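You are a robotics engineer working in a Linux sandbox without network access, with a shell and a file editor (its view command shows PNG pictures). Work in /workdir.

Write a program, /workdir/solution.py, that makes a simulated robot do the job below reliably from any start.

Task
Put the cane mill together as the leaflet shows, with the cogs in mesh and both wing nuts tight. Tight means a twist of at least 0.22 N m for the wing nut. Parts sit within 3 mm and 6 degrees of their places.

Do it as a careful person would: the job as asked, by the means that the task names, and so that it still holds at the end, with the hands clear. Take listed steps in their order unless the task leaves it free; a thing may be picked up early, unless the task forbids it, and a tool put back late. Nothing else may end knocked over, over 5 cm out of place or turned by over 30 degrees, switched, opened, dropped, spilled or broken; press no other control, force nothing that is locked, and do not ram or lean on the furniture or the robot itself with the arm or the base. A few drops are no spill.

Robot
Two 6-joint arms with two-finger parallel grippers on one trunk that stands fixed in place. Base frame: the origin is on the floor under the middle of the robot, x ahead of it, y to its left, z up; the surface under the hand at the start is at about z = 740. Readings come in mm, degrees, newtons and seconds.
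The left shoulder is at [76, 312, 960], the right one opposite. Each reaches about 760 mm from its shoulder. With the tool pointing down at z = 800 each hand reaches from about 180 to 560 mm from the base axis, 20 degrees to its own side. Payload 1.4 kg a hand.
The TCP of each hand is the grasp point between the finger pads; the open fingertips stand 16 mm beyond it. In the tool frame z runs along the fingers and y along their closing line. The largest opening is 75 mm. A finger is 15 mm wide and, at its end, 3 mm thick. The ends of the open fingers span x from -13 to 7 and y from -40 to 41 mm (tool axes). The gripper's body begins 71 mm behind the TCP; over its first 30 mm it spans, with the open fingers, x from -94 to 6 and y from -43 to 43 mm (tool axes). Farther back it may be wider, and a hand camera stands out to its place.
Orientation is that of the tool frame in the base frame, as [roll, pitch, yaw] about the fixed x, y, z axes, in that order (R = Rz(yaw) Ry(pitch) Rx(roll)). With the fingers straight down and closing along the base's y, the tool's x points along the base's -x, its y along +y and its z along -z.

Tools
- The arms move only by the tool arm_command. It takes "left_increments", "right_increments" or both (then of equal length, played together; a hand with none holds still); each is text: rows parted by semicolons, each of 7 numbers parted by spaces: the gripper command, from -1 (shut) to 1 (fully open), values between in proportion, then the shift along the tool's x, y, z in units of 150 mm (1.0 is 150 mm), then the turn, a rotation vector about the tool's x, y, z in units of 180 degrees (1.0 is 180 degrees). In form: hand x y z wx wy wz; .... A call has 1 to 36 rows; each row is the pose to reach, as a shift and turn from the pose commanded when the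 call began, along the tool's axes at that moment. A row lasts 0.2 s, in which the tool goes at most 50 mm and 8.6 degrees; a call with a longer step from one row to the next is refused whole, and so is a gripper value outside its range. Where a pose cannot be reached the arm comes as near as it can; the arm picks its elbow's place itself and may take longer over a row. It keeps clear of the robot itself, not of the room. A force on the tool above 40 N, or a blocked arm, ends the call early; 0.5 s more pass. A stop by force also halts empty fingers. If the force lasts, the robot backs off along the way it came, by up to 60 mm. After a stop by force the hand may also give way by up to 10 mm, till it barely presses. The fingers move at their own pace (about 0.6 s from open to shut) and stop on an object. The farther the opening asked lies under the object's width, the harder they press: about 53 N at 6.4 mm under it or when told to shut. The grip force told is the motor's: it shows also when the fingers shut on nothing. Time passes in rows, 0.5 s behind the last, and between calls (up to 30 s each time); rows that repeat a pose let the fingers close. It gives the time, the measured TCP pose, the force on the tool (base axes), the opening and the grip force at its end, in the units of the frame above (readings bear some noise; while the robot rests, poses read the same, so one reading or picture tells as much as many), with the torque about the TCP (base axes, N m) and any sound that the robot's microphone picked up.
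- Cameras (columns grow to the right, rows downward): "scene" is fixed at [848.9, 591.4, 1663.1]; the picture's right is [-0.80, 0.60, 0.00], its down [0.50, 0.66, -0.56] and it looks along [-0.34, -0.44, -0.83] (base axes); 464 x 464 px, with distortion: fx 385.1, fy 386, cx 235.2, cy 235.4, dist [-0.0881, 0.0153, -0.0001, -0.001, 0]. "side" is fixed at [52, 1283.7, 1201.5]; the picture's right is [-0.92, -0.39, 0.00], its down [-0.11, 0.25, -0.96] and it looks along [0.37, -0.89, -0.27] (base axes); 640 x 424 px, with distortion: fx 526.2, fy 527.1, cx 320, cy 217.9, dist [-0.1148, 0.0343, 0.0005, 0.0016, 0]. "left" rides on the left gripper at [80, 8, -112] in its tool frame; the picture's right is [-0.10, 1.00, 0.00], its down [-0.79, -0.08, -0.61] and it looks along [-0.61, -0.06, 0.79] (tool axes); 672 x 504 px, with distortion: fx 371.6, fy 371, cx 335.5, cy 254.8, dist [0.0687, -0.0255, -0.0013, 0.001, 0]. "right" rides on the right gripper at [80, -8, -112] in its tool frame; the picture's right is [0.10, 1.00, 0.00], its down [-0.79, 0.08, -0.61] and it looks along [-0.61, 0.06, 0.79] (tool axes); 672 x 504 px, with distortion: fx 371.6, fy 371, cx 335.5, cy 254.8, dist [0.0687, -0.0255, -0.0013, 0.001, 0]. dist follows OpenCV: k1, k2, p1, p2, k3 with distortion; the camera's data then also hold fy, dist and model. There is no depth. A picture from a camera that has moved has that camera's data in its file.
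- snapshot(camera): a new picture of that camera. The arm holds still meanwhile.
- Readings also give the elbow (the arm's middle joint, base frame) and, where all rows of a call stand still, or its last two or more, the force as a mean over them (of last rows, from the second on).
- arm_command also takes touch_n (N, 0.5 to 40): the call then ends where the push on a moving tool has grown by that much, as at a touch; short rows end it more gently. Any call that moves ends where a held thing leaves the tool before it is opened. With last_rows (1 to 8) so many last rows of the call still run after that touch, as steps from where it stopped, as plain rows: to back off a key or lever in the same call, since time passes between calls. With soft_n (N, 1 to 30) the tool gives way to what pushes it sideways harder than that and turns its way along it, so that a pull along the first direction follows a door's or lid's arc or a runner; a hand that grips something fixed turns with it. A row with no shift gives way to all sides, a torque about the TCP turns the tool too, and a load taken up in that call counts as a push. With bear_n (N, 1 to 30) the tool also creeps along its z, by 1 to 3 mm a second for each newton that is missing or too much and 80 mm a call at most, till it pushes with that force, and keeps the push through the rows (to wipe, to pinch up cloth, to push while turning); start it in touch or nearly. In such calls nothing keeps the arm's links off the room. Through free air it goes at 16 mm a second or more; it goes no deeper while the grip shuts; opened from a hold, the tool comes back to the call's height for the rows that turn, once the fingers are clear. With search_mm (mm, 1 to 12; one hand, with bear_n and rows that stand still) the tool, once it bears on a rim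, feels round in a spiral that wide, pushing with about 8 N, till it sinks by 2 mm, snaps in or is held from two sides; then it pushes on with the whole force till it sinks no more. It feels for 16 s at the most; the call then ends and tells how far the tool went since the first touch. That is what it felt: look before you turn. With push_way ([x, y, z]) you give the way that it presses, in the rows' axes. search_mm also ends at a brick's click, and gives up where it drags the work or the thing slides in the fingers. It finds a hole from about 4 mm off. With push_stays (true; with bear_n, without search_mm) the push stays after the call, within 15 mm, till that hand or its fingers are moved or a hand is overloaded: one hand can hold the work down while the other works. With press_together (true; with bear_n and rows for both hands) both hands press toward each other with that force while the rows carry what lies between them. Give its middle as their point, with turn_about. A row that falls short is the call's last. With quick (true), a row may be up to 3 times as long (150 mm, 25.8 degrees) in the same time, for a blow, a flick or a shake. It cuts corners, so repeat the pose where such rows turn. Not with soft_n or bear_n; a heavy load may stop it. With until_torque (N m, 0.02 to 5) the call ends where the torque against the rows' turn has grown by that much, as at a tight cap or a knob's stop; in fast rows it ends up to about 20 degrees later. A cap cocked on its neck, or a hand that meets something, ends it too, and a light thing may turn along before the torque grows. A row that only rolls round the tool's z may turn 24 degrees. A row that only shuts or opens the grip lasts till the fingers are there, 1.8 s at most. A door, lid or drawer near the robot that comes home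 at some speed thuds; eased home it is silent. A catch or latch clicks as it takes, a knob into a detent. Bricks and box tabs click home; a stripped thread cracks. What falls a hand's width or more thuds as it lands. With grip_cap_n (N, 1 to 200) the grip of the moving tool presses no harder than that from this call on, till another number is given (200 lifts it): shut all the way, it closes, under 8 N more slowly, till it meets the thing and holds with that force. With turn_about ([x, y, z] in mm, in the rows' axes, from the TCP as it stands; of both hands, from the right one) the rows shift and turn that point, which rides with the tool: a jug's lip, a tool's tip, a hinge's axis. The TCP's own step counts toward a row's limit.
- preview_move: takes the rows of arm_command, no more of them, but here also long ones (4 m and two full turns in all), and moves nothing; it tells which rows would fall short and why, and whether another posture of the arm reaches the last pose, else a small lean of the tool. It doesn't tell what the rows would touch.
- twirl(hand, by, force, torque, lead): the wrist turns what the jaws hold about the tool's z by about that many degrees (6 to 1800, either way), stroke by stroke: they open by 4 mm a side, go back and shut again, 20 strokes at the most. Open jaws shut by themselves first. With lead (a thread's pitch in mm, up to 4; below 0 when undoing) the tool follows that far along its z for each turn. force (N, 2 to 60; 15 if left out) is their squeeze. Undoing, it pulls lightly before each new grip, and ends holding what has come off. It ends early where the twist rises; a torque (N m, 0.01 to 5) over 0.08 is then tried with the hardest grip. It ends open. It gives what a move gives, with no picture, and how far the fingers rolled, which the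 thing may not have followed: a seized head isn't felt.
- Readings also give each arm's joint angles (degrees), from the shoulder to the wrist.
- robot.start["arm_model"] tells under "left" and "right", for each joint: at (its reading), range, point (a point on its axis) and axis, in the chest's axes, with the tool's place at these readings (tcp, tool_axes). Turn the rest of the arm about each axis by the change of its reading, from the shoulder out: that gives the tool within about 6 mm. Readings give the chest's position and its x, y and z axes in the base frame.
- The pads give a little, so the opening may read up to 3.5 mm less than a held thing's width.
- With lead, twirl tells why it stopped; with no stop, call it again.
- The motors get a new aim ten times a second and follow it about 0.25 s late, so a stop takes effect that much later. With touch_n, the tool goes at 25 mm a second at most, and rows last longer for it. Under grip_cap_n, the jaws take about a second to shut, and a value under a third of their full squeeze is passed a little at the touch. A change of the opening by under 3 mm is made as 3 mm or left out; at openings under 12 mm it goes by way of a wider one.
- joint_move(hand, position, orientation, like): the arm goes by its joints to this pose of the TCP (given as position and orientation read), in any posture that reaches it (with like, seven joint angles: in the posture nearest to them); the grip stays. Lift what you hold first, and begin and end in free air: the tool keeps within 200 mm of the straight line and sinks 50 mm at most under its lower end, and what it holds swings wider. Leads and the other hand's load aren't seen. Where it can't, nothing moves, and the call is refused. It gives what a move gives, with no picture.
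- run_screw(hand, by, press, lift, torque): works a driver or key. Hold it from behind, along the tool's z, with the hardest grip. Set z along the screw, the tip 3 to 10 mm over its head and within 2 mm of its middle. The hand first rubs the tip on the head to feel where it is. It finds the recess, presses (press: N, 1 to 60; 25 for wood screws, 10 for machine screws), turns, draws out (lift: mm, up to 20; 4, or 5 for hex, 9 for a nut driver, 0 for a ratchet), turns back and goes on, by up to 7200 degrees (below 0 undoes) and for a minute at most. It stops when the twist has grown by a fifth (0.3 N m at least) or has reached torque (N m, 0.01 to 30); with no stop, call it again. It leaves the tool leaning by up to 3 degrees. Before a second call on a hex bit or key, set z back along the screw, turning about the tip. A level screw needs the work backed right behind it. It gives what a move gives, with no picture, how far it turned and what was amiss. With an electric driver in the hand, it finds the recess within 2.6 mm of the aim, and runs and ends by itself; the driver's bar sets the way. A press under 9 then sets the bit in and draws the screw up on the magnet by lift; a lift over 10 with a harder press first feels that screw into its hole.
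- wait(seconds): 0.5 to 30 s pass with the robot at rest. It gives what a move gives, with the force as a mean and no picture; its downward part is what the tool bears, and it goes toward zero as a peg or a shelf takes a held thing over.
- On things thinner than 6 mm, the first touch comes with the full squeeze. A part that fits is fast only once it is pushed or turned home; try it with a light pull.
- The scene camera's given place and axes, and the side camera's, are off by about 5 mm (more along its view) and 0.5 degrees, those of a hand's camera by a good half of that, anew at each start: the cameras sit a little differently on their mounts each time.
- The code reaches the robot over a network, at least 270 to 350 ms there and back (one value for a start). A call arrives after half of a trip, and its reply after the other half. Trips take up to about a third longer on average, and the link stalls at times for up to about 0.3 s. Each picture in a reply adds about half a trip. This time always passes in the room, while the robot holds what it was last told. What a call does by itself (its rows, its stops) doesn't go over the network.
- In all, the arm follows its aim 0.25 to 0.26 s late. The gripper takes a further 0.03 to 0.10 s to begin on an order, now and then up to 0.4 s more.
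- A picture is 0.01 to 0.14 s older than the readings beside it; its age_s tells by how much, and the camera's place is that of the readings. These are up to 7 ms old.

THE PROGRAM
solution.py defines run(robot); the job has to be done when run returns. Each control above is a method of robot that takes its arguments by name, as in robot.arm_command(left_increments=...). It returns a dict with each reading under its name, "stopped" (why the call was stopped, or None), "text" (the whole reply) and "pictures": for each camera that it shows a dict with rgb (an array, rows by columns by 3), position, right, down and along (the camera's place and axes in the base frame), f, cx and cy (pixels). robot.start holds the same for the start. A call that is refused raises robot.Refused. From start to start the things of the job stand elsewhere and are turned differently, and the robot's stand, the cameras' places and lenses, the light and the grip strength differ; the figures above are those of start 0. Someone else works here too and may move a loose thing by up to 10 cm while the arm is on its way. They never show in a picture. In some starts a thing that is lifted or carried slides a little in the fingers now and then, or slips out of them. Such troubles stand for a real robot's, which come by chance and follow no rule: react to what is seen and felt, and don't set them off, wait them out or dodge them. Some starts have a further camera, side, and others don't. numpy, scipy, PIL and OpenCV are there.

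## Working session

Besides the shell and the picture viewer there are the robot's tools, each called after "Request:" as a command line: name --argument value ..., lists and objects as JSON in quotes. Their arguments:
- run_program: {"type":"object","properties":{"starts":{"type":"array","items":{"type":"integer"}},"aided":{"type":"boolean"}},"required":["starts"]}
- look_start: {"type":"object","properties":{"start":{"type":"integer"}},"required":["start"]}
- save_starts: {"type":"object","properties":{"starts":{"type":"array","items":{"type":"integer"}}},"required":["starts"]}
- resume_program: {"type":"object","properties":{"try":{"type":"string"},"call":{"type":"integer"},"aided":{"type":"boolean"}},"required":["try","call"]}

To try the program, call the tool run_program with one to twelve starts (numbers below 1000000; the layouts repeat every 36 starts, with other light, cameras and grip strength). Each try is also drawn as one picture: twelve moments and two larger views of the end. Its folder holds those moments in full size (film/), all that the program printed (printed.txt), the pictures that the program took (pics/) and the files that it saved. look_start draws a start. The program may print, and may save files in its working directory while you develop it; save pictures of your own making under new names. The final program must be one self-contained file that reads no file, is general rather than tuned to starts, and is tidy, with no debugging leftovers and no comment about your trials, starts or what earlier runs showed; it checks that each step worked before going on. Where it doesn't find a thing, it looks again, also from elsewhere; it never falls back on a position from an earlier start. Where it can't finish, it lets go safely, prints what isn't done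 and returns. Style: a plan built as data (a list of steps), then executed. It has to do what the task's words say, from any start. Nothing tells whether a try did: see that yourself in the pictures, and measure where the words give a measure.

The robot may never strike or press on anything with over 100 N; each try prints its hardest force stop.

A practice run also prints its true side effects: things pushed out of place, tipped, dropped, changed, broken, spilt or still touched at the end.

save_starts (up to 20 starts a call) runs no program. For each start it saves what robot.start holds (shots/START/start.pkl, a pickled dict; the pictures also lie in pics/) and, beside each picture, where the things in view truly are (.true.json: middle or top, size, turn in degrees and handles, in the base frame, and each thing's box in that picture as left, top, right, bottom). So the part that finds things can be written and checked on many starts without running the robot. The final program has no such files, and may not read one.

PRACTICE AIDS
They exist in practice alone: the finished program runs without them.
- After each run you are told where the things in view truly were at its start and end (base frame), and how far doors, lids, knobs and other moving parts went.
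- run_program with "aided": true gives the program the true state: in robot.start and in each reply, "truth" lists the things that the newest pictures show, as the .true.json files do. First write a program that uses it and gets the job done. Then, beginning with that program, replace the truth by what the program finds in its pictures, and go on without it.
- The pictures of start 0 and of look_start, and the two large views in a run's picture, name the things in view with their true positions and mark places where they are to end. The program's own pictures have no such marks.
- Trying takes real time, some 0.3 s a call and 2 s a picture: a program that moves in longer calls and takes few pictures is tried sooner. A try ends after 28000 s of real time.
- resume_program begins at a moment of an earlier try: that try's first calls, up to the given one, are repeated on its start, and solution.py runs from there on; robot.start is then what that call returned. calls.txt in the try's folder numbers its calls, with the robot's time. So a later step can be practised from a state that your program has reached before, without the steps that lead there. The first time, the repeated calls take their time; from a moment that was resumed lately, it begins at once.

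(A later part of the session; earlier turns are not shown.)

```bash
cd /workdir/dev; cat build.py; cat ../src/y_plan*
```

```text
"""build.py clean | dev 'run body' : writes /workdir/solution.py"""
import glob,re,sys,ast,builtins
src='\n\n\n'.join(open(f).read().strip('\n') for f in sorted(glob.glob('/workdir/src/[a-y]_*.py')))+'\n'
if sys.argv[1]=='clean':
    src=re.sub(r'(?m)^ +(note|checkpoint)\(.*\n','',src)
else:
    src+='\nimport glob,os,json\n'+open('/workdir/dev/harness.py').read()+'\n'+open('/workdir/dev/x2.py').read()+'\n'+open('/workdir/dev/x3.py').read()+'\ndef run(robot):\n    '+sys.argv[2]+'\n'
tree=ast.parse(src);out=sys.argv[3] if len(sys.argv)>3 else '/workdir/solution.py'
open(out,'w').write(src)
if sys.argv[1]=='clean':
    stores=set(dir(builtins));loads=set();attrs=set()
    for n in ast.walk(tree):
        if isinstance(n,ast.Name):(loads if isinstance(n.ctx,ast.Load) else stores).add(n.id)
        elif isinstance(n,(ast.FunctionDef,ast.ClassDef)):stores.add(n.name)
        elif isinstance(n,ast.arg):stores.add(n.arg)
        elif isinstance(n,ast.alias):stores.add((n.asname or n.name).split('.')[0])
        elif isinstance(n,ast.ExceptHandler) and n.name:stores.add(n.name)
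        elif isinstance(n,ast.Attribute):attrs.add(n.attr)
    print('undefined',loads-stores);print('never used',stores-loads-attrs-set(dir(builtins)))
    for f in ast.walk(tree):
        if isinstance(f,ast.FunctionDef):
            S={n.id for n in ast.walk(f) if isinstance(n,ast.Name) and isinstance(n.ctx,ast.Store)}|{a.arg for a in f.args.args};L={n.id for n in ast.walk(f) if isinstance(n,ast.Name) and isinstance(n.ctx,ast.Load)}
            if S-L-{'_','self'}:print('unused in',f.name,S-L-{'_','self'})
    print('long lines',[(i+1,len(l)) for i,l in enumerate(src.split('\n')) if len(l)>128])
print(len(src.split('\n')),'lines')
# ---------------------------------------------------------------------------------- the plan

LEFT, MIDDLE, RIGHT = HOLES
LEFT_ROD, RIGHT_ROD = RODS
PLAN = [
    Step("strainer", fit_part, "strainer", upright(*RECESS, -9.8), 9.8, let_go=4),
    Step("left lower bush", fit_part, "bush", upright(LEFT, 0, -10.5), 10.5, let_go=4),
    Step("middle lower bush", fit_part, "bush", upright(MIDDLE, 0, -10.5), 10.5, let_go=4),
    Step("right lower bush", fit_part, "bush", upright(RIGHT, 0, -10.5), 10.5, let_go=4),
    Step("right post", fit_part, "post", upright(RIGHT_ROD, 0, 0), 114),
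    Step("left post", fit_part, "post", upright(LEFT_ROD, 0, 0), 114),
    Step("right roller", fit_part, "side roller", upright(RIGHT, 0, -7.2, 15), 14.7, ("right lower bush",)),
    Step("drive roller", fit_part, "drive roller", upright(MIDDLE, 0, -7.2), 14.7, ("middle lower bush",), via=(-9, 0, 0)),
    Step("left roller", fit_part, "side roller", upright(LEFT, 0, -7.2, 15), 14.7, ("left lower bush",), via=(-7, 0, 0)),
    Step("left post square", square_up, "post", upright(LEFT_ROD, 0, 0), onto=("left post",), hands=("left",)),
    Step("right post square", square_up, "post", upright(RIGHT_ROD, 0, 0), onto=("right post",), hands=("right",)),
    Step("guide", fit_part, "guide", upright(26, -44, 0), 10),
    Step("beam", fit_part, "beam", upright(0, 0, 82), 32, via=(0, 0, 56)),
    Step("right wing nut", fit_part, "wing nut", upright(RIGHT_ROD, 0, 107.5, 160), 6.5, twist=90, hands=("right",)),
    Step("right wing nut tight", tighten, "wing nut", upright(RIGHT_ROD, 0, 100), onto=("right wing nut",), hands=("right",)),
    Step("left wing nut", fit_part, "wing nut", upright(LEFT_ROD, 0, 107.5, 115), 6.5, twist=90, hands=("left",)),
    Step("left wing nut tight", tighten, "wing nut", upright(LEFT_ROD, 0, 100), onto=("left wing nut",), hands=("left",)),
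    Step("right upper bush", fit_part, "bush", upright(RIGHT, 0, 89.5), 15.5, ("right roller", "beam"), let_go=4),
    Step("middle upper bush", fit_part, "bush", upright(MIDDLE, 0, 89.5), 48.5, ("drive roller", "beam"), let_go=4),
    Step("left upper bush", fit_part, "bush", upright(LEFT, 0, 89.5), 15.5, ("left roller", "beam"), let_go=4),
    Step("crank", fit_crank, "crank", upright(MIDDLE, 0, 123.3), 14.7, ("drive roller",)),
    Step("crank square", square_up, "crank", upright(MIDDLE, 0, 123.3), onto=("crank",), hands=("right",)),
    Step("grip", fit_part, "grip", upright(PIN, 0, 131.5), 31, ("crank",)),
    Step("crank still square", square_up, "crank", upright(MIDDLE, 0, 123.3), onto=("crank", "grip"), hands=("right",)),
]


def undone(cell):
    return [step for step in PLAN if step.name not in cell.built]


def carry_out(cell, step):
    """Tries one step. After a trouble it frees the hands; a step whose part has gone astray counts as not done."""
    try:
        find_missing(cell)
        cell.built[step.name] = step.work(cell, step)
    except (Trouble, cell.robot.Refused) as trouble:
        print(f"{step.name}: {trouble}")
        if isinstance(trouble, Lost):
            cell.things.remove(trouble.thing)
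            cell.missing.append(trouble.thing)
            cell.built = {name: thing for name, thing in cell.built.items() if thing is not trouble.thing}
        free_hands(cell)


def assemble(cell):
    """Works through the plan, always at its first step that is not done."""
    tries = collections.Counter()
    while undone(cell):
        step = undone(cell)[0]
        tries[step.name] += 1
        if tries[step.name] > 7:
            raise Trouble(f"the step '{step.name}' keeps failing")
        note(step.name)
        carry_out(cell, step)
        checkpoint(step.name)


def free_hands(cell):
    for arm in cell.arms.values():
        with contextlib.suppress(Trouble, cell.robot.Refused):
            if arm.held:
                set_aside(cell, arm)
            cell.withdraw(arm)


def run(robot):
    cell = Cell(robot)
    try:
        survey(cell)
        assemble(cell)
    except (Trouble, robot.Refused, ArithmeticError, ValueError) as trouble:
        print(f"Giving up: {trouble}")
    free_hands(cell)
    for arm in cell.arms.values():
        with contextlib.suppress(Trouble, robot.Refused):
            cell.park(arm)
    print("Not done: " + ", ".join(step.name for step in undone(cell)) if undone(cell) else "The cane mill is together.")
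```

```bash
cd /workdir/dev; python3 build.py dev "full(robot)"; python3 build.py clean x /tmp/clean.py; cat harness.py | head -120; cat x2.py
```

```text
2581 lines
undefined set()
never used {'run', '__matmul__', '_', '__call__', 'on_level'}
unused in edges {'eye'}
long lines [(310, 132), (311, 130), (1265, 129), (1267, 131)]
2404 lines
"""logging around the source pieces; exec'd into the solution namespace"""
import time,pickle,traceback,sys
LOG=[];T0=time.time()
_send,_snap=Arm.send,Arm.snapshot
def send(self,commands,opening=None,**o):
    q0=self.posture;r=_send(self,commands,opening,**o)
    p=self.reply;n=self.name
    LOG.append(dict(k='move',arm=n,t=p['t'],rows=len(commands),q0=q0,q=self.posture,sent=self.sent,ways=self.ways.copy(),bias=self.bias.copy(),band=self.band.copy(),width=self.width,held=self.held and self.held.kind,tool=self.tool.p,toolR=self.tool.R,
      force=p.get(n+'_mean force',p[n+'_wrist_force']),moment=p[n+'_moment'],text=[l for l in p['text'].split('\n') if not l.startswith(('left_','right_','chest','t:','left joints','right joints'))],caller=[f.name for f in traceback.extract_stack(limit=5)[:-1]],call=self.robot.n))
    for k in p:
        if 'reach' in k or 'sound' in k or 'heard' in k: print('!!',k,p[k])
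    if r:print('      stopped',r[:90],[v for k,v in p.items() if 'first touch' in k])
    return r
def snapshot(self):
    v=_snap(self)
    for e in [e for e in LOG if 'view' in e][:-20]:freeze(e)
    LOG.append(dict(k='view',arm=self.name,view=v,q=self.posture,width=self.width,call=self.robot.n,t=self.reply['t'],mount=(self.mount.p,self.mount.R),p0=(v.pose.p,v.pose.R),caller=[f.name for f in traceback.extract_stack(limit=5)[:-1]]));return v
def freeze(e):
    v=e.pop('view');e.update(p=v.pose.p,R=v.pose.R,things=getattr(v,'things',None))
Arm.send,Arm.snapshot=send,snapshot
class Counted:
    def __init__(s,r):s.r=r;s.n=0;s.start=r.start;s.Refused=r.Refused
    def __getattr__(s,k):
        f=getattr(s.r,k)
        def g(**a):
            s.n+=1;return f(**a)
        return g
def dump(cell):
    out=[]
    for e in LOG:
        e=dict(e)
        if 'view' in e:freeze(e)
        out.append(e)
    pickle.dump(dict(log=out,arms={n:dict(errors=a.errors) for n,a in cell.arms.items()},things=[(t.kind,t.pose.p,t.pose.R) for t in cell.things],bed=cell.bed and (cell.bed.pose.p,cell.bed.pose.R)),open('log.pkl','wb'))
    print('real',round(time.time()-T0),'cpu',round(time.process_time()),'MB',__import__('resource').getrusage(0).ru_maxrss//1000)

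_fit=fit
def fit(views,things,scene,spreads,reaches,rider=None):
    r=_fit(views,things,scene,spreads,reaches,rider)
    for v in views:
        d=dict(getattr(v,'td',{}));d.update({id(t):(t.kind,t.pose.p,t.pose.R) for t in things});v.td=d;v.things=list(d.values())
    return r
def say(*a):print(*[np.round(x,1) if isinstance(x,(np.ndarray,float,np.floating)) else x for x in a])
def _pk(v):return ('P',v.p,v.R) if isinstance(v,Pose) else [_pk(x) for x in v] if isinstance(v,list) else v
def _up(v):return [_up(x) for x in v] if isinstance(v,list) else Pose(v[1],v[2]) if isinstance(v,tuple) and v and isinstance(v[0],str) and v[0]=='P' else v
def save(cell,name,**more):
    T=cell.things;A={n:{k:_pk(v) for k,v in a.__dict__.items() if k not in('robot','reply','held','first_picture')}|{'held':T.index(a.held) if a.held else None} for n,a in cell.arms.items()}
    pickle.dump(dict(call=cell.robot.n,built={k:T.index(t) for k,t in cell.built.items()},things=[{k:_pk(v) for k,v in t.__dict__.items() if k!='model' and not isinstance(v,Thing)} for t in T],arms=A,more={k:_pk(v) for k,v in more.items()}),open(f'cp_{name}.pkl','wb'))
def restore(robot,path):
    S=pickle.load(open(glob.glob(path)[0],'rb'));robot=Counted(robot);robot.n=S['call'];c=Cell.__new__(Cell);c.robot=robot;c.dice=np.random.default_rng(1);c.things=[];c.missing=[];c.arms={}
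    for d in S['things']:
        t=Thing(d['kind'],None);t.__dict__.update({k:_up(v) for k,v in d.items()});c.things.append(t)
    c.bed=c.things[0];c.built={k:c.things[i] for k,i in S['built'].items()}
    for n,d in S['arms'].items():
        a=c.arms[n]=Arm.__new__(Arm);a.span=0;a.swing=0.;a.__dict__.update({k:_up(v) for k,v in d.items()});a.robot=robot;a.held=None if d['held'] is None else c.things[d['held']];a.read(robot.start);a.first_picture=getattr(a,'first_picture',None) or json.load(open(os.path.dirname(glob.glob(path)[0])+f'/pics/000_{n}.json'))|{'rgb':np.zeros((504,672,3),np.uint8)};a.span=a.span or a.width
    return c,{k:_up(v) for k,v in S['more'].items()}
_print=print
def print(*a):
    with open('notes.txt','a') as f:_print(*a,file=f)
CELL=[]
def note(what,*a):
    cell=CELL[0];B=cell.bed.pose.R if cell.bed else np.eye(3);out=[]
    for x in a:
        if isinstance(x,Pose):
            arm=[r for r in cell.arms.values() if r.held][0];d=(arm.tool@arm.grasp).minus(x);out+=[np.r_[d[:3]@B],np.r_[d[3:]@B],'F',np.array(arm.reply[arm.name+'_wrist_force'])]
        elif isinstance(x,np.ndarray):out.append(x)
        elif isinstance(x,tuple):out+=[round(float(y),2) for y in x]
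        else:out.append(x)
    say('   ',cell.robot.n,round(max(r.reply['t'] for r in cell.arms.values())),what,*out)
_cinit=Cell.__init__
def cinit(self,robot):_cinit(self,robot);CELL[:]=[self]
Cell.__init__=cinit
_restore=restore
def restore(robot,path):
    c,M=_restore(robot,path);CELL[:]=[c];return c,M
def checkpoint(name,**more):
    try:save(CELL[0],name.replace(' ','_'),**more)
    except Exception as e:print('no checkpoint',repr(e)[:200])
def guarded(cell,f):
    try:f()
    except Trouble as t:say('TROUBLE',t,cell.robot.n)
    except Exception:print(traceback.format_exc())
    finally:dump(cell)
def start_no():
    import re;m=re.search(r'start(\d+)',os.getcwd());return int(m.group(1)) if m else -1
STEP={s.name:s for s in PLAN}
def steps(cell,first=None,last=None):
    N=[s.name for s in PLAN]
    for step in PLAN[N.index(first) if first else 0:N.index(last)+1 if last else None]:
        if step.name in cell.built:continue
        say(step.name);carry_out(cell,step);checkpoint(step.name)
def strip_test(cell):
    global TIGHT,note
    TIGHT=1.3;n0=note;seen=[]
    def note(what,*a):
        n0(what,*a)
        if what=='twist':seen.append(1);print('      ',[l for l in cell.arms['left'].reply['text'].split('\n') if not l.startswith(('left_','right_','chest','t:','left joints','right joints'))])
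        if what=='nut' and seen:raise Trouble('test over')
    try:tighten(cell,STEP['left wing nut tight'])
    except Trouble as t:say(t)
    cell.arms['left'].slacken(58);cell.arms['left'].slide(cell.arms['left'].tool.shifted(UP*35),50,learn=False)
def finish(cell):
    free_hands(cell)
    for a in cell.arms.values():cell.park(a)
_carry=carry_out
def carry_out(cell,step):
    if max(r.reply['t'] for r in cell.arms.values())>LIMIT:raise Trouble('practice time is up')
    _carry(cell,step)
LIMIT=3600
def full(robot,after=None):
    cell=Cell(Counted(robot));guarded(cell,lambda:(survey(cell),checkpoint('survey'),assemble(cell),after and after(cell),finish(cell)))
```

```bash
cd /workdir/src; cat a_head.py b_solids.py c_models.py
```

```text
"""Assembles the cane mill with two arms, guided by the hand cameras.

Every part has a small solid model. Fitting the models' edges to pictures gives the places of
the parts and, against the fixed bed, the errors of the arms. Lengths are mm, angles degrees.
"""
import collections
import contextlib
import functools
import itertools
from typing import Callable, NamedTuple

import cv2
import numpy as np
from scipy.linalg import block_diag, null_space
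from scipy.optimize import least_squares
from scipy.sparse.csgraph import dijkstra
from scipy.spatial import ConvexHull
from scipy.spatial.transform import Rotation

cv2.setNumThreads(1)

# ---------------------------------------------------------------------------------- geometry

UP = np.array([0.0, 0.0, 1.0])


def vec(*values):
    return np.array(values, float)


def norm(v):
    return float(np.linalg.norm(v))


def wrap(angle, period=360.0):
    return (angle + period / 2) % period - period / 2


def rot_x(angle):
    c, s = np.cos(np.radians(angle)), np.sin(np.radians(angle))
    return np.array([[1.0, 0, 0], [0, c, -s], [0, s, c]])


def rot_y(angle):
    c, s = np.cos(np.radians(angle)), np.sin(np.radians(angle))
    return np.array([[c, 0, s], [0, 1.0, 0], [-s, 0, c]])


def rot_z(angle):
    c, s = np.cos(np.radians(angle)), np.sin(np.radians(angle))
    return np.array([[c, -s, 0], [s, c, 0], [0, 0, 1.0]])


def turn(rotation_vector):
    return cv2.Rodrigues(np.radians(np.asarray(rotation_vector, float)))[0]


def turn_of(matrix):
    return Rotation.from_matrix(matrix).as_rotvec(degrees=True)


class Pose:
    """A place p and axes R; pose @ other chains two poses, pose(points) carries points."""

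    def __init__(self, p=(0, 0, 0), R=np.eye(3)):
        self.p, self.R = np.array(p, float), np.array(R, float)

    def __matmul__(self, other):
        return Pose(self.p + self.R @ other.p, self.R @ other.R)

    def __call__(self, points):
        return np.asarray(points, float) @ self.R.T + self.p

    def inv(self):
        return Pose(-self.R.T @ self.p, self.R.T)

    def shifted(self, shift):
        return Pose(self.p + shift, self.R)

    def nudged(self, step):
        """Shifted by step[:3] and turned about its own place by step[3:], in the outer axes."""
        return Pose(self.p + step[:3], turn(step[3:]) @ self.R)

    def minus(self, other):
        """The step that nudges other into this pose."""
        return np.r_[self.p - other.p, turn_of(self.R @ other.R.T)]

    def turned_about(self, point, matrix):
        return Pose(point + matrix @ (self.p - point), matrix @ self.R)

    @property
    def yaw(self):
        return float(np.degrees(np.arctan2(self.R[1, 0], self.R[0, 0])))

    @property
    def tilt(self):
        return float(np.degrees(np.arccos(np.clip(self.R[2, 2], -1, 1))))


def upright(x, y, z, yaw=0.0):
    return Pose((x, y, z), rot_z(yaw))


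# ------------------------------------------------------------------------------ solid models

def spread(count):
    return (np.arange(count) + 0.5) / count


class Block:
    """A convex solid with flat faces. Edges that lie lower than floor are not looked for."""

    def __init__(self, corners, weight=1.0, floor=-np.inf, step=3.0):
        self.corners = np.array(corners, float)
        planes = ConvexHull(self.corners).equations
        self.planes = planes[np.unique(np.round(planes, 4) + 0.0, axis=0, return_index=True)[1]]
        on = np.abs(self.corners @ self.planes[:, :3].T + self.planes[:, 3]) < 1e-3
        points, tangents, faces = [np.zeros((0, 3))], [np.zeros((0, 3))], [np.zeros((0, 2), int)]
        for i, j in itertools.combinations(range(len(self.corners)), 2):
            shared = np.flatnonzero(on[i] & on[j])
            a, b = self.corners[i], self.corners[j]
            if weight and len(shared) >= 2 and max(a[2], b[2]) > floor:
                count = max(1, int(norm(b - a) / step + 0.37))
                points.append(a + np.outer(spread(count), b - a))
                tangents.append(np.tile((b - a) / norm(b - a), (count, 1)))
                faces.append(np.tile(shared[:2], (count, 1)))
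        self.points, self.tangents = np.vstack(points), np.vstack(tangents)
        self.faces, self.weight = np.vstack(faces), weight

    def edges(self, eye):
        facing = self.planes[:, :3] @ eye + self.planes[:, 3] > 0
        fronts = facing[self.faces].sum(1)
        return self.points, self.tangents, self.weight * np.choose(fronts, [0.0, 1.0, 0.6])


class Rim:
    """A level circle that shows as an edge and hides nothing, such as the mouth of a hole.

    One that is sunk under the face at z is put where it seems to lie on that face.
    """
    planes = corners = None

    def __init__(self, radius, z, at=(0, 0), weight=1.0, step=2.0, faces_up=True, sunk=0.0):
        angles = 2 * np.pi * spread(int(np.clip(2 * np.pi * radius / step + 0.37, 10, 60)))
        self.outward = np.c_[np.cos(angles), np.sin(angles), 0 * angles]
        self.points = self.outward * radius + (*at, z)
        self.tangents = np.cross(UP, self.outward)
        self.weight, self.sense, self.sunk = weight, 1 if faces_up else -1, sunk

    def edges(self, eye):
        over = self.sense * (eye[2] - self.points[0, 2])
        seeming = self.points + (eye - self.points) * (1, 1, 0) * self.sunk / (max(over, 20) + self.sunk)
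        return seeming, self.tangents, np.full(len(self.points), self.weight * (over > 0))


class Wire:
    """A bent line that shows as an edge from everywhere and hides nothing."""
    planes = corners = None

    def __init__(self, bends, weight=1.0, step=2.0):
        points, tangents = [], []
        for a, b in zip(np.array(bends[:-1], float), np.array(bends[1:], float)):
            count = max(2, int(norm(b - a) / step + 0.37))
            points.append(a + np.outer(spread(count), b - a))
            tangents.append(np.tile((b - a) / norm(b - a), (count, 1)))
        self.points, self.tangents, self.weight = np.vstack(points), np.vstack(tangents), weight

    def edges(self, eye):
        return self.points, self.tangents, np.full(len(self.points), self.weight)


class Round:
    """An upright cylinder or cone; weights are those of its lower rim, outline and upper rim."""

    def __init__(self, radius, low, high, at=(0, 0), top_radius=None, weights=(0, 1, 1), step=2.5):
        self.radii = vec(radius, top_radius or radius)
        self.low, self.high, self.at, self.weights = low, high, vec(*at, 0), weights
        self.rims = [Rim(r, z, at, step=step) for r, z in zip(self.radii, (low, high))]
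        self.slope = (self.radii[0] - self.radii[1]) / (high - low)
        self.levels = spread(max(1, int((high - low) / step + 0.37)))
        angles = 2 * np.pi * spread(12)
        ring = np.c_[np.cos(angles), np.sin(angles), 0 * angles]
        self.corners = np.vstack([self.at + ring * r + z * UP for r, z in zip(self.radii, (low, high))])
        normals = (ring + self.slope * UP) / np.hypot(1, self.slope)
        offsets = -np.einsum("ij,ij->i", normals, self.at + ring * radius * 0.966 + low * UP)
        self.planes = np.vstack([np.c_[normals, offsets], [0, 0, 1, -high], [0, 0, -1, low]])

    def edges(self, eye):
        found = []
        for rim, weight, sense in zip(self.rims, self.weights[::2], (-1, 1)):
            sight = eye - rim.points
            wall = np.einsum("ij,ij->i", rim.outward + self.slope * UP, sight) > 0
            fronts = wall.astype(int) + (sense * sight[:, 2] > 0)
            found.append((rim.points, rim.tangents, weight * np.choose(fronts, [0.0, 1.0, 0.6])))
        sight = eye - self.at - self.low * UP
        cosine = (self.radii[0] - self.slope * sight[2]) / max(norm(sight[:2]), 1e-6)
        for sense in (-1, 1):
            angle = np.arctan2(sight[1], sight[0]) + sense * np.arccos(np.clip(cosine, -1, 1))
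            out = vec(np.cos(angle), np.sin(angle), 0)
            a = self.at + out * self.radii[0] + self.low * UP
            b = self.at + out * self.radii[1] + self.high * UP
            count = len(self.levels)
            found.append((a + np.outer(self.levels, b - a), np.tile((b - a) / norm(b - a), (count, 1)),
                          np.full(count, self.weights[1] * (abs(cosine) < 1))))
        return [np.concatenate(column) for column in zip(*found)]


def box(xs, ys, zs, **options):
    return Block(list(itertools.product(xs, ys, zs)), **options)


class Model:
    """The shapes that make up one thing, in its own frame."""

    def __init__(self, *shapes):
        self.shapes = shapes
        self.solids = [shape for shape in shapes if shape.planes is not None]
        self.corners = np.vstack([solid.corners for solid in self.solids])
        most = max(len(solid.planes) for solid in self.solids)
        self.planes = np.array([np.resize(solid.planes, (most, 4)) for solid in self.solids])
        self.middle = (self.corners.min(0) + self.corners.max(0)) / 2
        self.radius = np.linalg.norm(self.corners - self.middle, axis=1).max()

    def edges(self, eye):
        """Points, tangents and weights of the edges that face an eye."""
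        return [np.concatenate(column) for column in zip(*(s.edges(eye) for s in self.shapes))]

    def hides(self, eye, points, grown=-0.25):
        """Which points lie in or behind this thing, seen from the eye."""
        rays = points - eye
        share = np.clip(rays @ (self.middle - eye) / np.einsum("ij,ij->i", rays, rays), 0, 1)
        hidden = np.linalg.norm(eye + rays * share[:, None] - self.middle, axis=1) < self.radius + 3
        if hidden.any():
            outside = (self.planes[..., :3] @ eye + self.planes[..., 3] - grown)[..., None]
            rate = self.planes[..., :3] @ rays[hidden].T
            cross = -outside / np.where(np.abs(rate) < 1e-9, 1e-9, rate)
            enter = np.where(rate <= -1e-9, cross, 0).max(1)
            leave = np.where(rate > -1e-9, cross, 1).min(1)
            hidden[hidden] = (np.maximum(enter, 0) < np.minimum(leave, 1)).any(0)
        return hidden

    def gaps(self, points):
        """How far each point lies outside this thing (a little less near its corners)."""
        return (self.planes[..., :3] @ points.T + self.planes[..., 3:]).max(1).min(0)

    def body(self):
        """The biggest of the solids."""
        return Model(max(self.solids, key=lambda solid: np.ptp(solid.corners, axis=0).prod()))

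    def paint(self):
        """Some points inside the body, whose colour in a picture stands for the thing's."""
        points = self.body.skin(self.body.radius / 6)
        return self.body.middle + 0.7 * (points[::len(points) // 80 + 1] - self.body.middle)

    @functools.lru_cache(None)
    def skin(self, step):
        """Points that cover the surface at about this spacing."""
        low, high = self.corners.min(0), self.corners.max(0)
        axes = [np.linspace(a, b, int((b - a) / step) + 2) for a, b in zip(low, high)]
        grid = np.stack(np.meshgrid(*axes), -1).reshape(-1, 3)
        heights = self.planes[..., :3] @ grid.T + self.planes[..., 3:]
        solid = heights.max(1).argmin(0)
        heights = heights[solid, :, np.arange(len(grid))]
        gaps, normals = heights.max(1), self.planes[solid, heights.argmax(1), :3]
        points = (grid - normals * gaps[:, None])[np.abs(gaps) < 0.55 * step]
        return np.vstack([points[self.gaps(points) < 0.3], self.corners])


# ---------------------------------------------------------------------------------- the mill
# Each part's frame stands under its axis. The bed's lies on its top, in the middle hole, with
# x along the row of holes to the right and y away from the spout.

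TABLE, NEAR_EDGE = 740.0, 280.0
BED_HEIGHT, PIN = 34.0, 120.2
HOLES, RODS, PEGS, RECESS = (-52, 0, 52), (-112, 112), ((3, -44), (49, -44)), (-46, -54)


def roller(*top):
    tooth = [(r, side * half, z) for r, half in ((21, 2.8), (28.8, 1.6)) for side in (-1, 1) for z in (72, 81)]
    tooth += [(r, 0, z) for r in (21, 28.8) for z in (69, 84)]
    teeth = [Block(tooth @ rot_z(30 * k).T, weight=0.15) for k in range(12)]
    return Model(Round(6, 1, 16, weights=(0.5, 1, 0)), Round(22, 16, 86, weights=(1, 1, 1)), *teeth, *top)


def wing_nut():
    outline = [(6, 1.5), (6, 10), (11.3, 19.2), (18, 20.8), (21.8, 16), (20.3, 8), (15, 3)]
    wings = [Block([(side * x, y, z) for x, z in outline for y in (-2.2, 2.2)], weight=0.6, floor=11, step=1.5)
             for side in (-1, 1)]
    return Model(Round(8.2, 0, 11, weights=(0.2, 0.3, 1), step=1.5), Rim(4.45, 11, weight=2, step=1.5),
                 Rim(4.45, 0, weight=2, step=1.5, faces_up=False), *wings)


def guide():
    window = [(14.4 * np.cos(angle), 38.3 + 14.4 * np.sin(angle)) for angle in np.linspace(0, 2 * np.pi, 17)]
    return Model(box((-33, 33), (-7, 7), (0, 62)), *[Wire([(x, y, z) for x, z in window], 0.7, 3) for y in (-7, 7)])


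SHEET = (-211, 0, 0), (211, 0, 0), (211, 143, 260), (-211, 143, 260)
SQUARE_END = box((-4.3, 4.3), (-4.3, 4.3), (130, 146), floor=131, step=2)
MODELS = {
    "bed": Model(box((-145, 145), (-82, 46), (-BED_HEIGHT, 0), floor=-1, step=5),
                 Rim(22.6, 0, RECESS, step=3), *[Rim(10.6, 0, (x, 0)) for x in HOLES],
                 *[Round(4, 0, 113.5, (x, 0), weights=(0, 0.5, 1), step=4) for x in RODS],
                 *[Round(2.5, 0, 10, at, weights=(0, 0, 0)) for at in PEGS],
                 box((-51, -41), (-104, -82), (-20, -6), weight=0)),
    "leaflet": Model(Block([*SHEET, (-211, 150, 0), (211, 150, 0)], weight=0), Wire([*SHEET, SHEET[0]], step=12)),
    "rack": Model(box((-118, 118), (-26, 26), (0, 22), floor=1, step=5)),
    "bush": Model(Round(8.3, 0, 1, top_radius=9.75, weights=(0.5, 0, 0.3), step=2), Round(9.75, 1, 10.5, weights=(0, 1, 0), step=2),
                  Round(14, 10.5, 19, weights=(1, 1, 1), step=2), Rim(6.7, 19, sunk=1.2), Rim(6.55, 0, faces_up=False, sunk=0.5)),
    "side roller": roller(Round(6, 86, 113, weights=(0, 1, 0.5))),
    "drive roller": roller(Round(6, 86, 130, weights=(0, 1, 0)), SQUARE_END),
    "post": Model(box((-15, 15), (-15, 15), (0, 82)), Rim(4.8, 82), Rim(4.8, 0, faces_up=False)),
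    "beam": Model(box((-130, 130), (-22, 22), (0, 18), step=4),
                  *[Rim(10.6, 18, (x, 0)) for x in HOLES], *[Rim(4.7, 18, (x, 0)) for x in RODS]),
    "guide": guide(),
    "strainer": Model(Round(22, 0, 24, weights=(0.4, 1, 1)), Rim(19.2, 24)),
    "crank": Model(box((-13.1, 13.1), (-13, 13), (0, 23), step=2), box((13.1, 130), (-7.7, 7.7), (0.3, 12.3)),
                   Round(4, 12.3, 42.8, (PIN, 0))),
    "grip": Model(Round(10.9, 0, 39.5, top_radius=13.1, weights=(0.7, 1, 0), step=2),
                  Round(13.1, 39.5, 46, top_radius=7.9, weights=(0.3, 1, 1), step=2), Rim(4.7, 0, faces_up=False)),
    "wing nut": wing_nut(),
}

# The turn after which a thing is the same again; round things are left out.
PERIODS = {"side roller": 30, "drive roller": 90, "post": 90, "beam": 180, "guide": 180, "crank": 360, "wing nut": 180}

WEIGHTS = {"side roller": 2.4, "drive roller": 2.6, "beam": 4.7, "post": 0.5, "guide": 0.7, "crank": 0.6}      # newtons


def laid(kind, R):
    """The pose in which a thing with these axes touches the level z = 0."""
    return Pose((0, 0, -(MODELS[kind].corners @ R[2]).min()), R)


# The ways in which each part can rest: upright, on its side, and then any others.
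STANCES = {kind: [laid(kind, R) for R in (np.eye(3), *others)] for kind, others in {
    "bush": (rot_y(90), rot_y(67), rot_y(180)), "strainer": (rot_y(90), rot_y(180)), "grip": (rot_y(87),),
    "post": (rot_y(90),), "beam": (), "guide": (rot_x(90), rot_y(90)),
    "side roller": (rot_y(84) @ rot_z(15),), "drive roller": (rot_y(84) @ rot_z(15),),
    "crank": (rot_y(2.5) @ rot_x(90), rot_y(2.5) @ rot_x(-90), rot_y(-8.5) @ rot_x(180)),
    "wing nut": (rot_x(90), rot_x(120), rot_x(180))}.items()}

# How far a part may lean when it is let go, and still rock back into its stance.
LEANS = {"bush": 20, "strainer": 20, "wing nut": 20, "crank": 20, "grip": 10, "post": 10, "guide": 5}

# Ranges of redness, blueness and brightness, as logarithms against the bare table.
GREEN = (-0.9, -0.25), (-0.5, 0.15), (-3, 1)
WOOD = (0.1, 0.37), (-0.46, -0.16), (-1.5, 0.6)
IRON_RED = (0.33, 0.7), (-0.5, 0.08), (-3, 0)
COLOURS = {
    "bed": GREEN, "beam": GREEN, "rack": WOOD, "post": WOOD, "side roller": IRON_RED, "drive roller": IRON_RED,
    "bush": ((-0.05, 0.55), (-1.05, -0.46), (-2, 0.8)),
    "guide": ((0.08, 0.45), (-1.5, -0.8), (-1.3, 0.6)),
    "crank": ((0.6, 1.5), (-0.3, 0.25), (-2.2, 0.3)),
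    "grip": ((0.1, 0.48), (-0.33, 0.08), (-3, -0.7)),
    "strainer": ((-0.22, 0.04), (-0.06, 0.25), (-2, -0.35)),
    "wing nut": ((-0.25, 0.12), (-0.2, 0.25), (-4, 2)),
}

# ---------------------------------------------------------------------------------- the hands
# A finger's sections are (z, least x, greatest x, thickness) in the tool's frame.

FINGER = ((15.5, -6, 6, 2.6), (6.7, -13, 6.6, 4.2), (-11.5, -29, 6.7, 7.4), (-31, -46, 7, 15),
          (-52, -78, 7, 24), (-71, -94, 7, 24))
FINGER_LINES = (((7.2, 2.7, 13.6), (7.3, 7.3, -12.7), (7.5, 9.6, -19.7), (7.6, 14.6, -31.7), (7.6, 23.4, -52.7)),
                ((-5.3, 0.25, 13.1), (-12.1, 0.1, 5.4), (-23.9, 0.55, -8.1), (-38.9, 1.55, -25.1)),
                ((6.4, 0.3, 14.1), (6.4, 1.7, 14.1)))
PALM = box((-94, 7), (-43, 43), (-101, -71), weight=0)
WRIST = Model(box((-85, 0), (-40, 40), (-210, -101), weight=0), box((0, 106), (-30, 30), (-140, -97), weight=0))
FOREARM = Model(box((-60, 60), (-48, 48), (0, 300), weight=0))


@functools.lru_cache(None)
def hand_model(opening):
    return Model(PALM, *[Block([(x, side * (opening / 2 + y), z) for z, *xs, thickness in sections
                                for x in xs for y in (0, thickness)], weight=0)
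                         for side in (-1, 1) for sections in (FINGER[:3], FINGER[2:])])


def finger_outline(opening):
    return Model(PALM, *[Wire([(x, side * (opening / 2 + y), z) for x, y, z in line], step=1.5)
                         for side in (-1, 1) for line in FINGER_LINES])


def beads(a, b, radius):
    """Balls (x, y, z, radius) that fill a rod from a to b."""
    count = int(norm(np.subtract(b, a)) / (0.7 * radius)) + 2
    return np.c_[np.linspace(a, b, count), np.full(count, radius)]


@functools.lru_cache(None)
def hand_balls(opening, side):
    fingers = Model(*hand_model(opening).solids[1:])
    fine, coarse = fingers.skin(4.5), hand_model(opening).skin(7.5)
    points = np.vstack([fine[fine[:, 2] > -20], coarse[coarse[:, 2] <= -20]])
    return np.vstack([np.c_[points, np.zeros(len(points))], beads((-44, 0, -125), (-44, 0, -170), 35),
                      beads((-10, 0, -125), (70, 8 * side, -122), 12), [(85, 8 * side, -118, 21)]])
```

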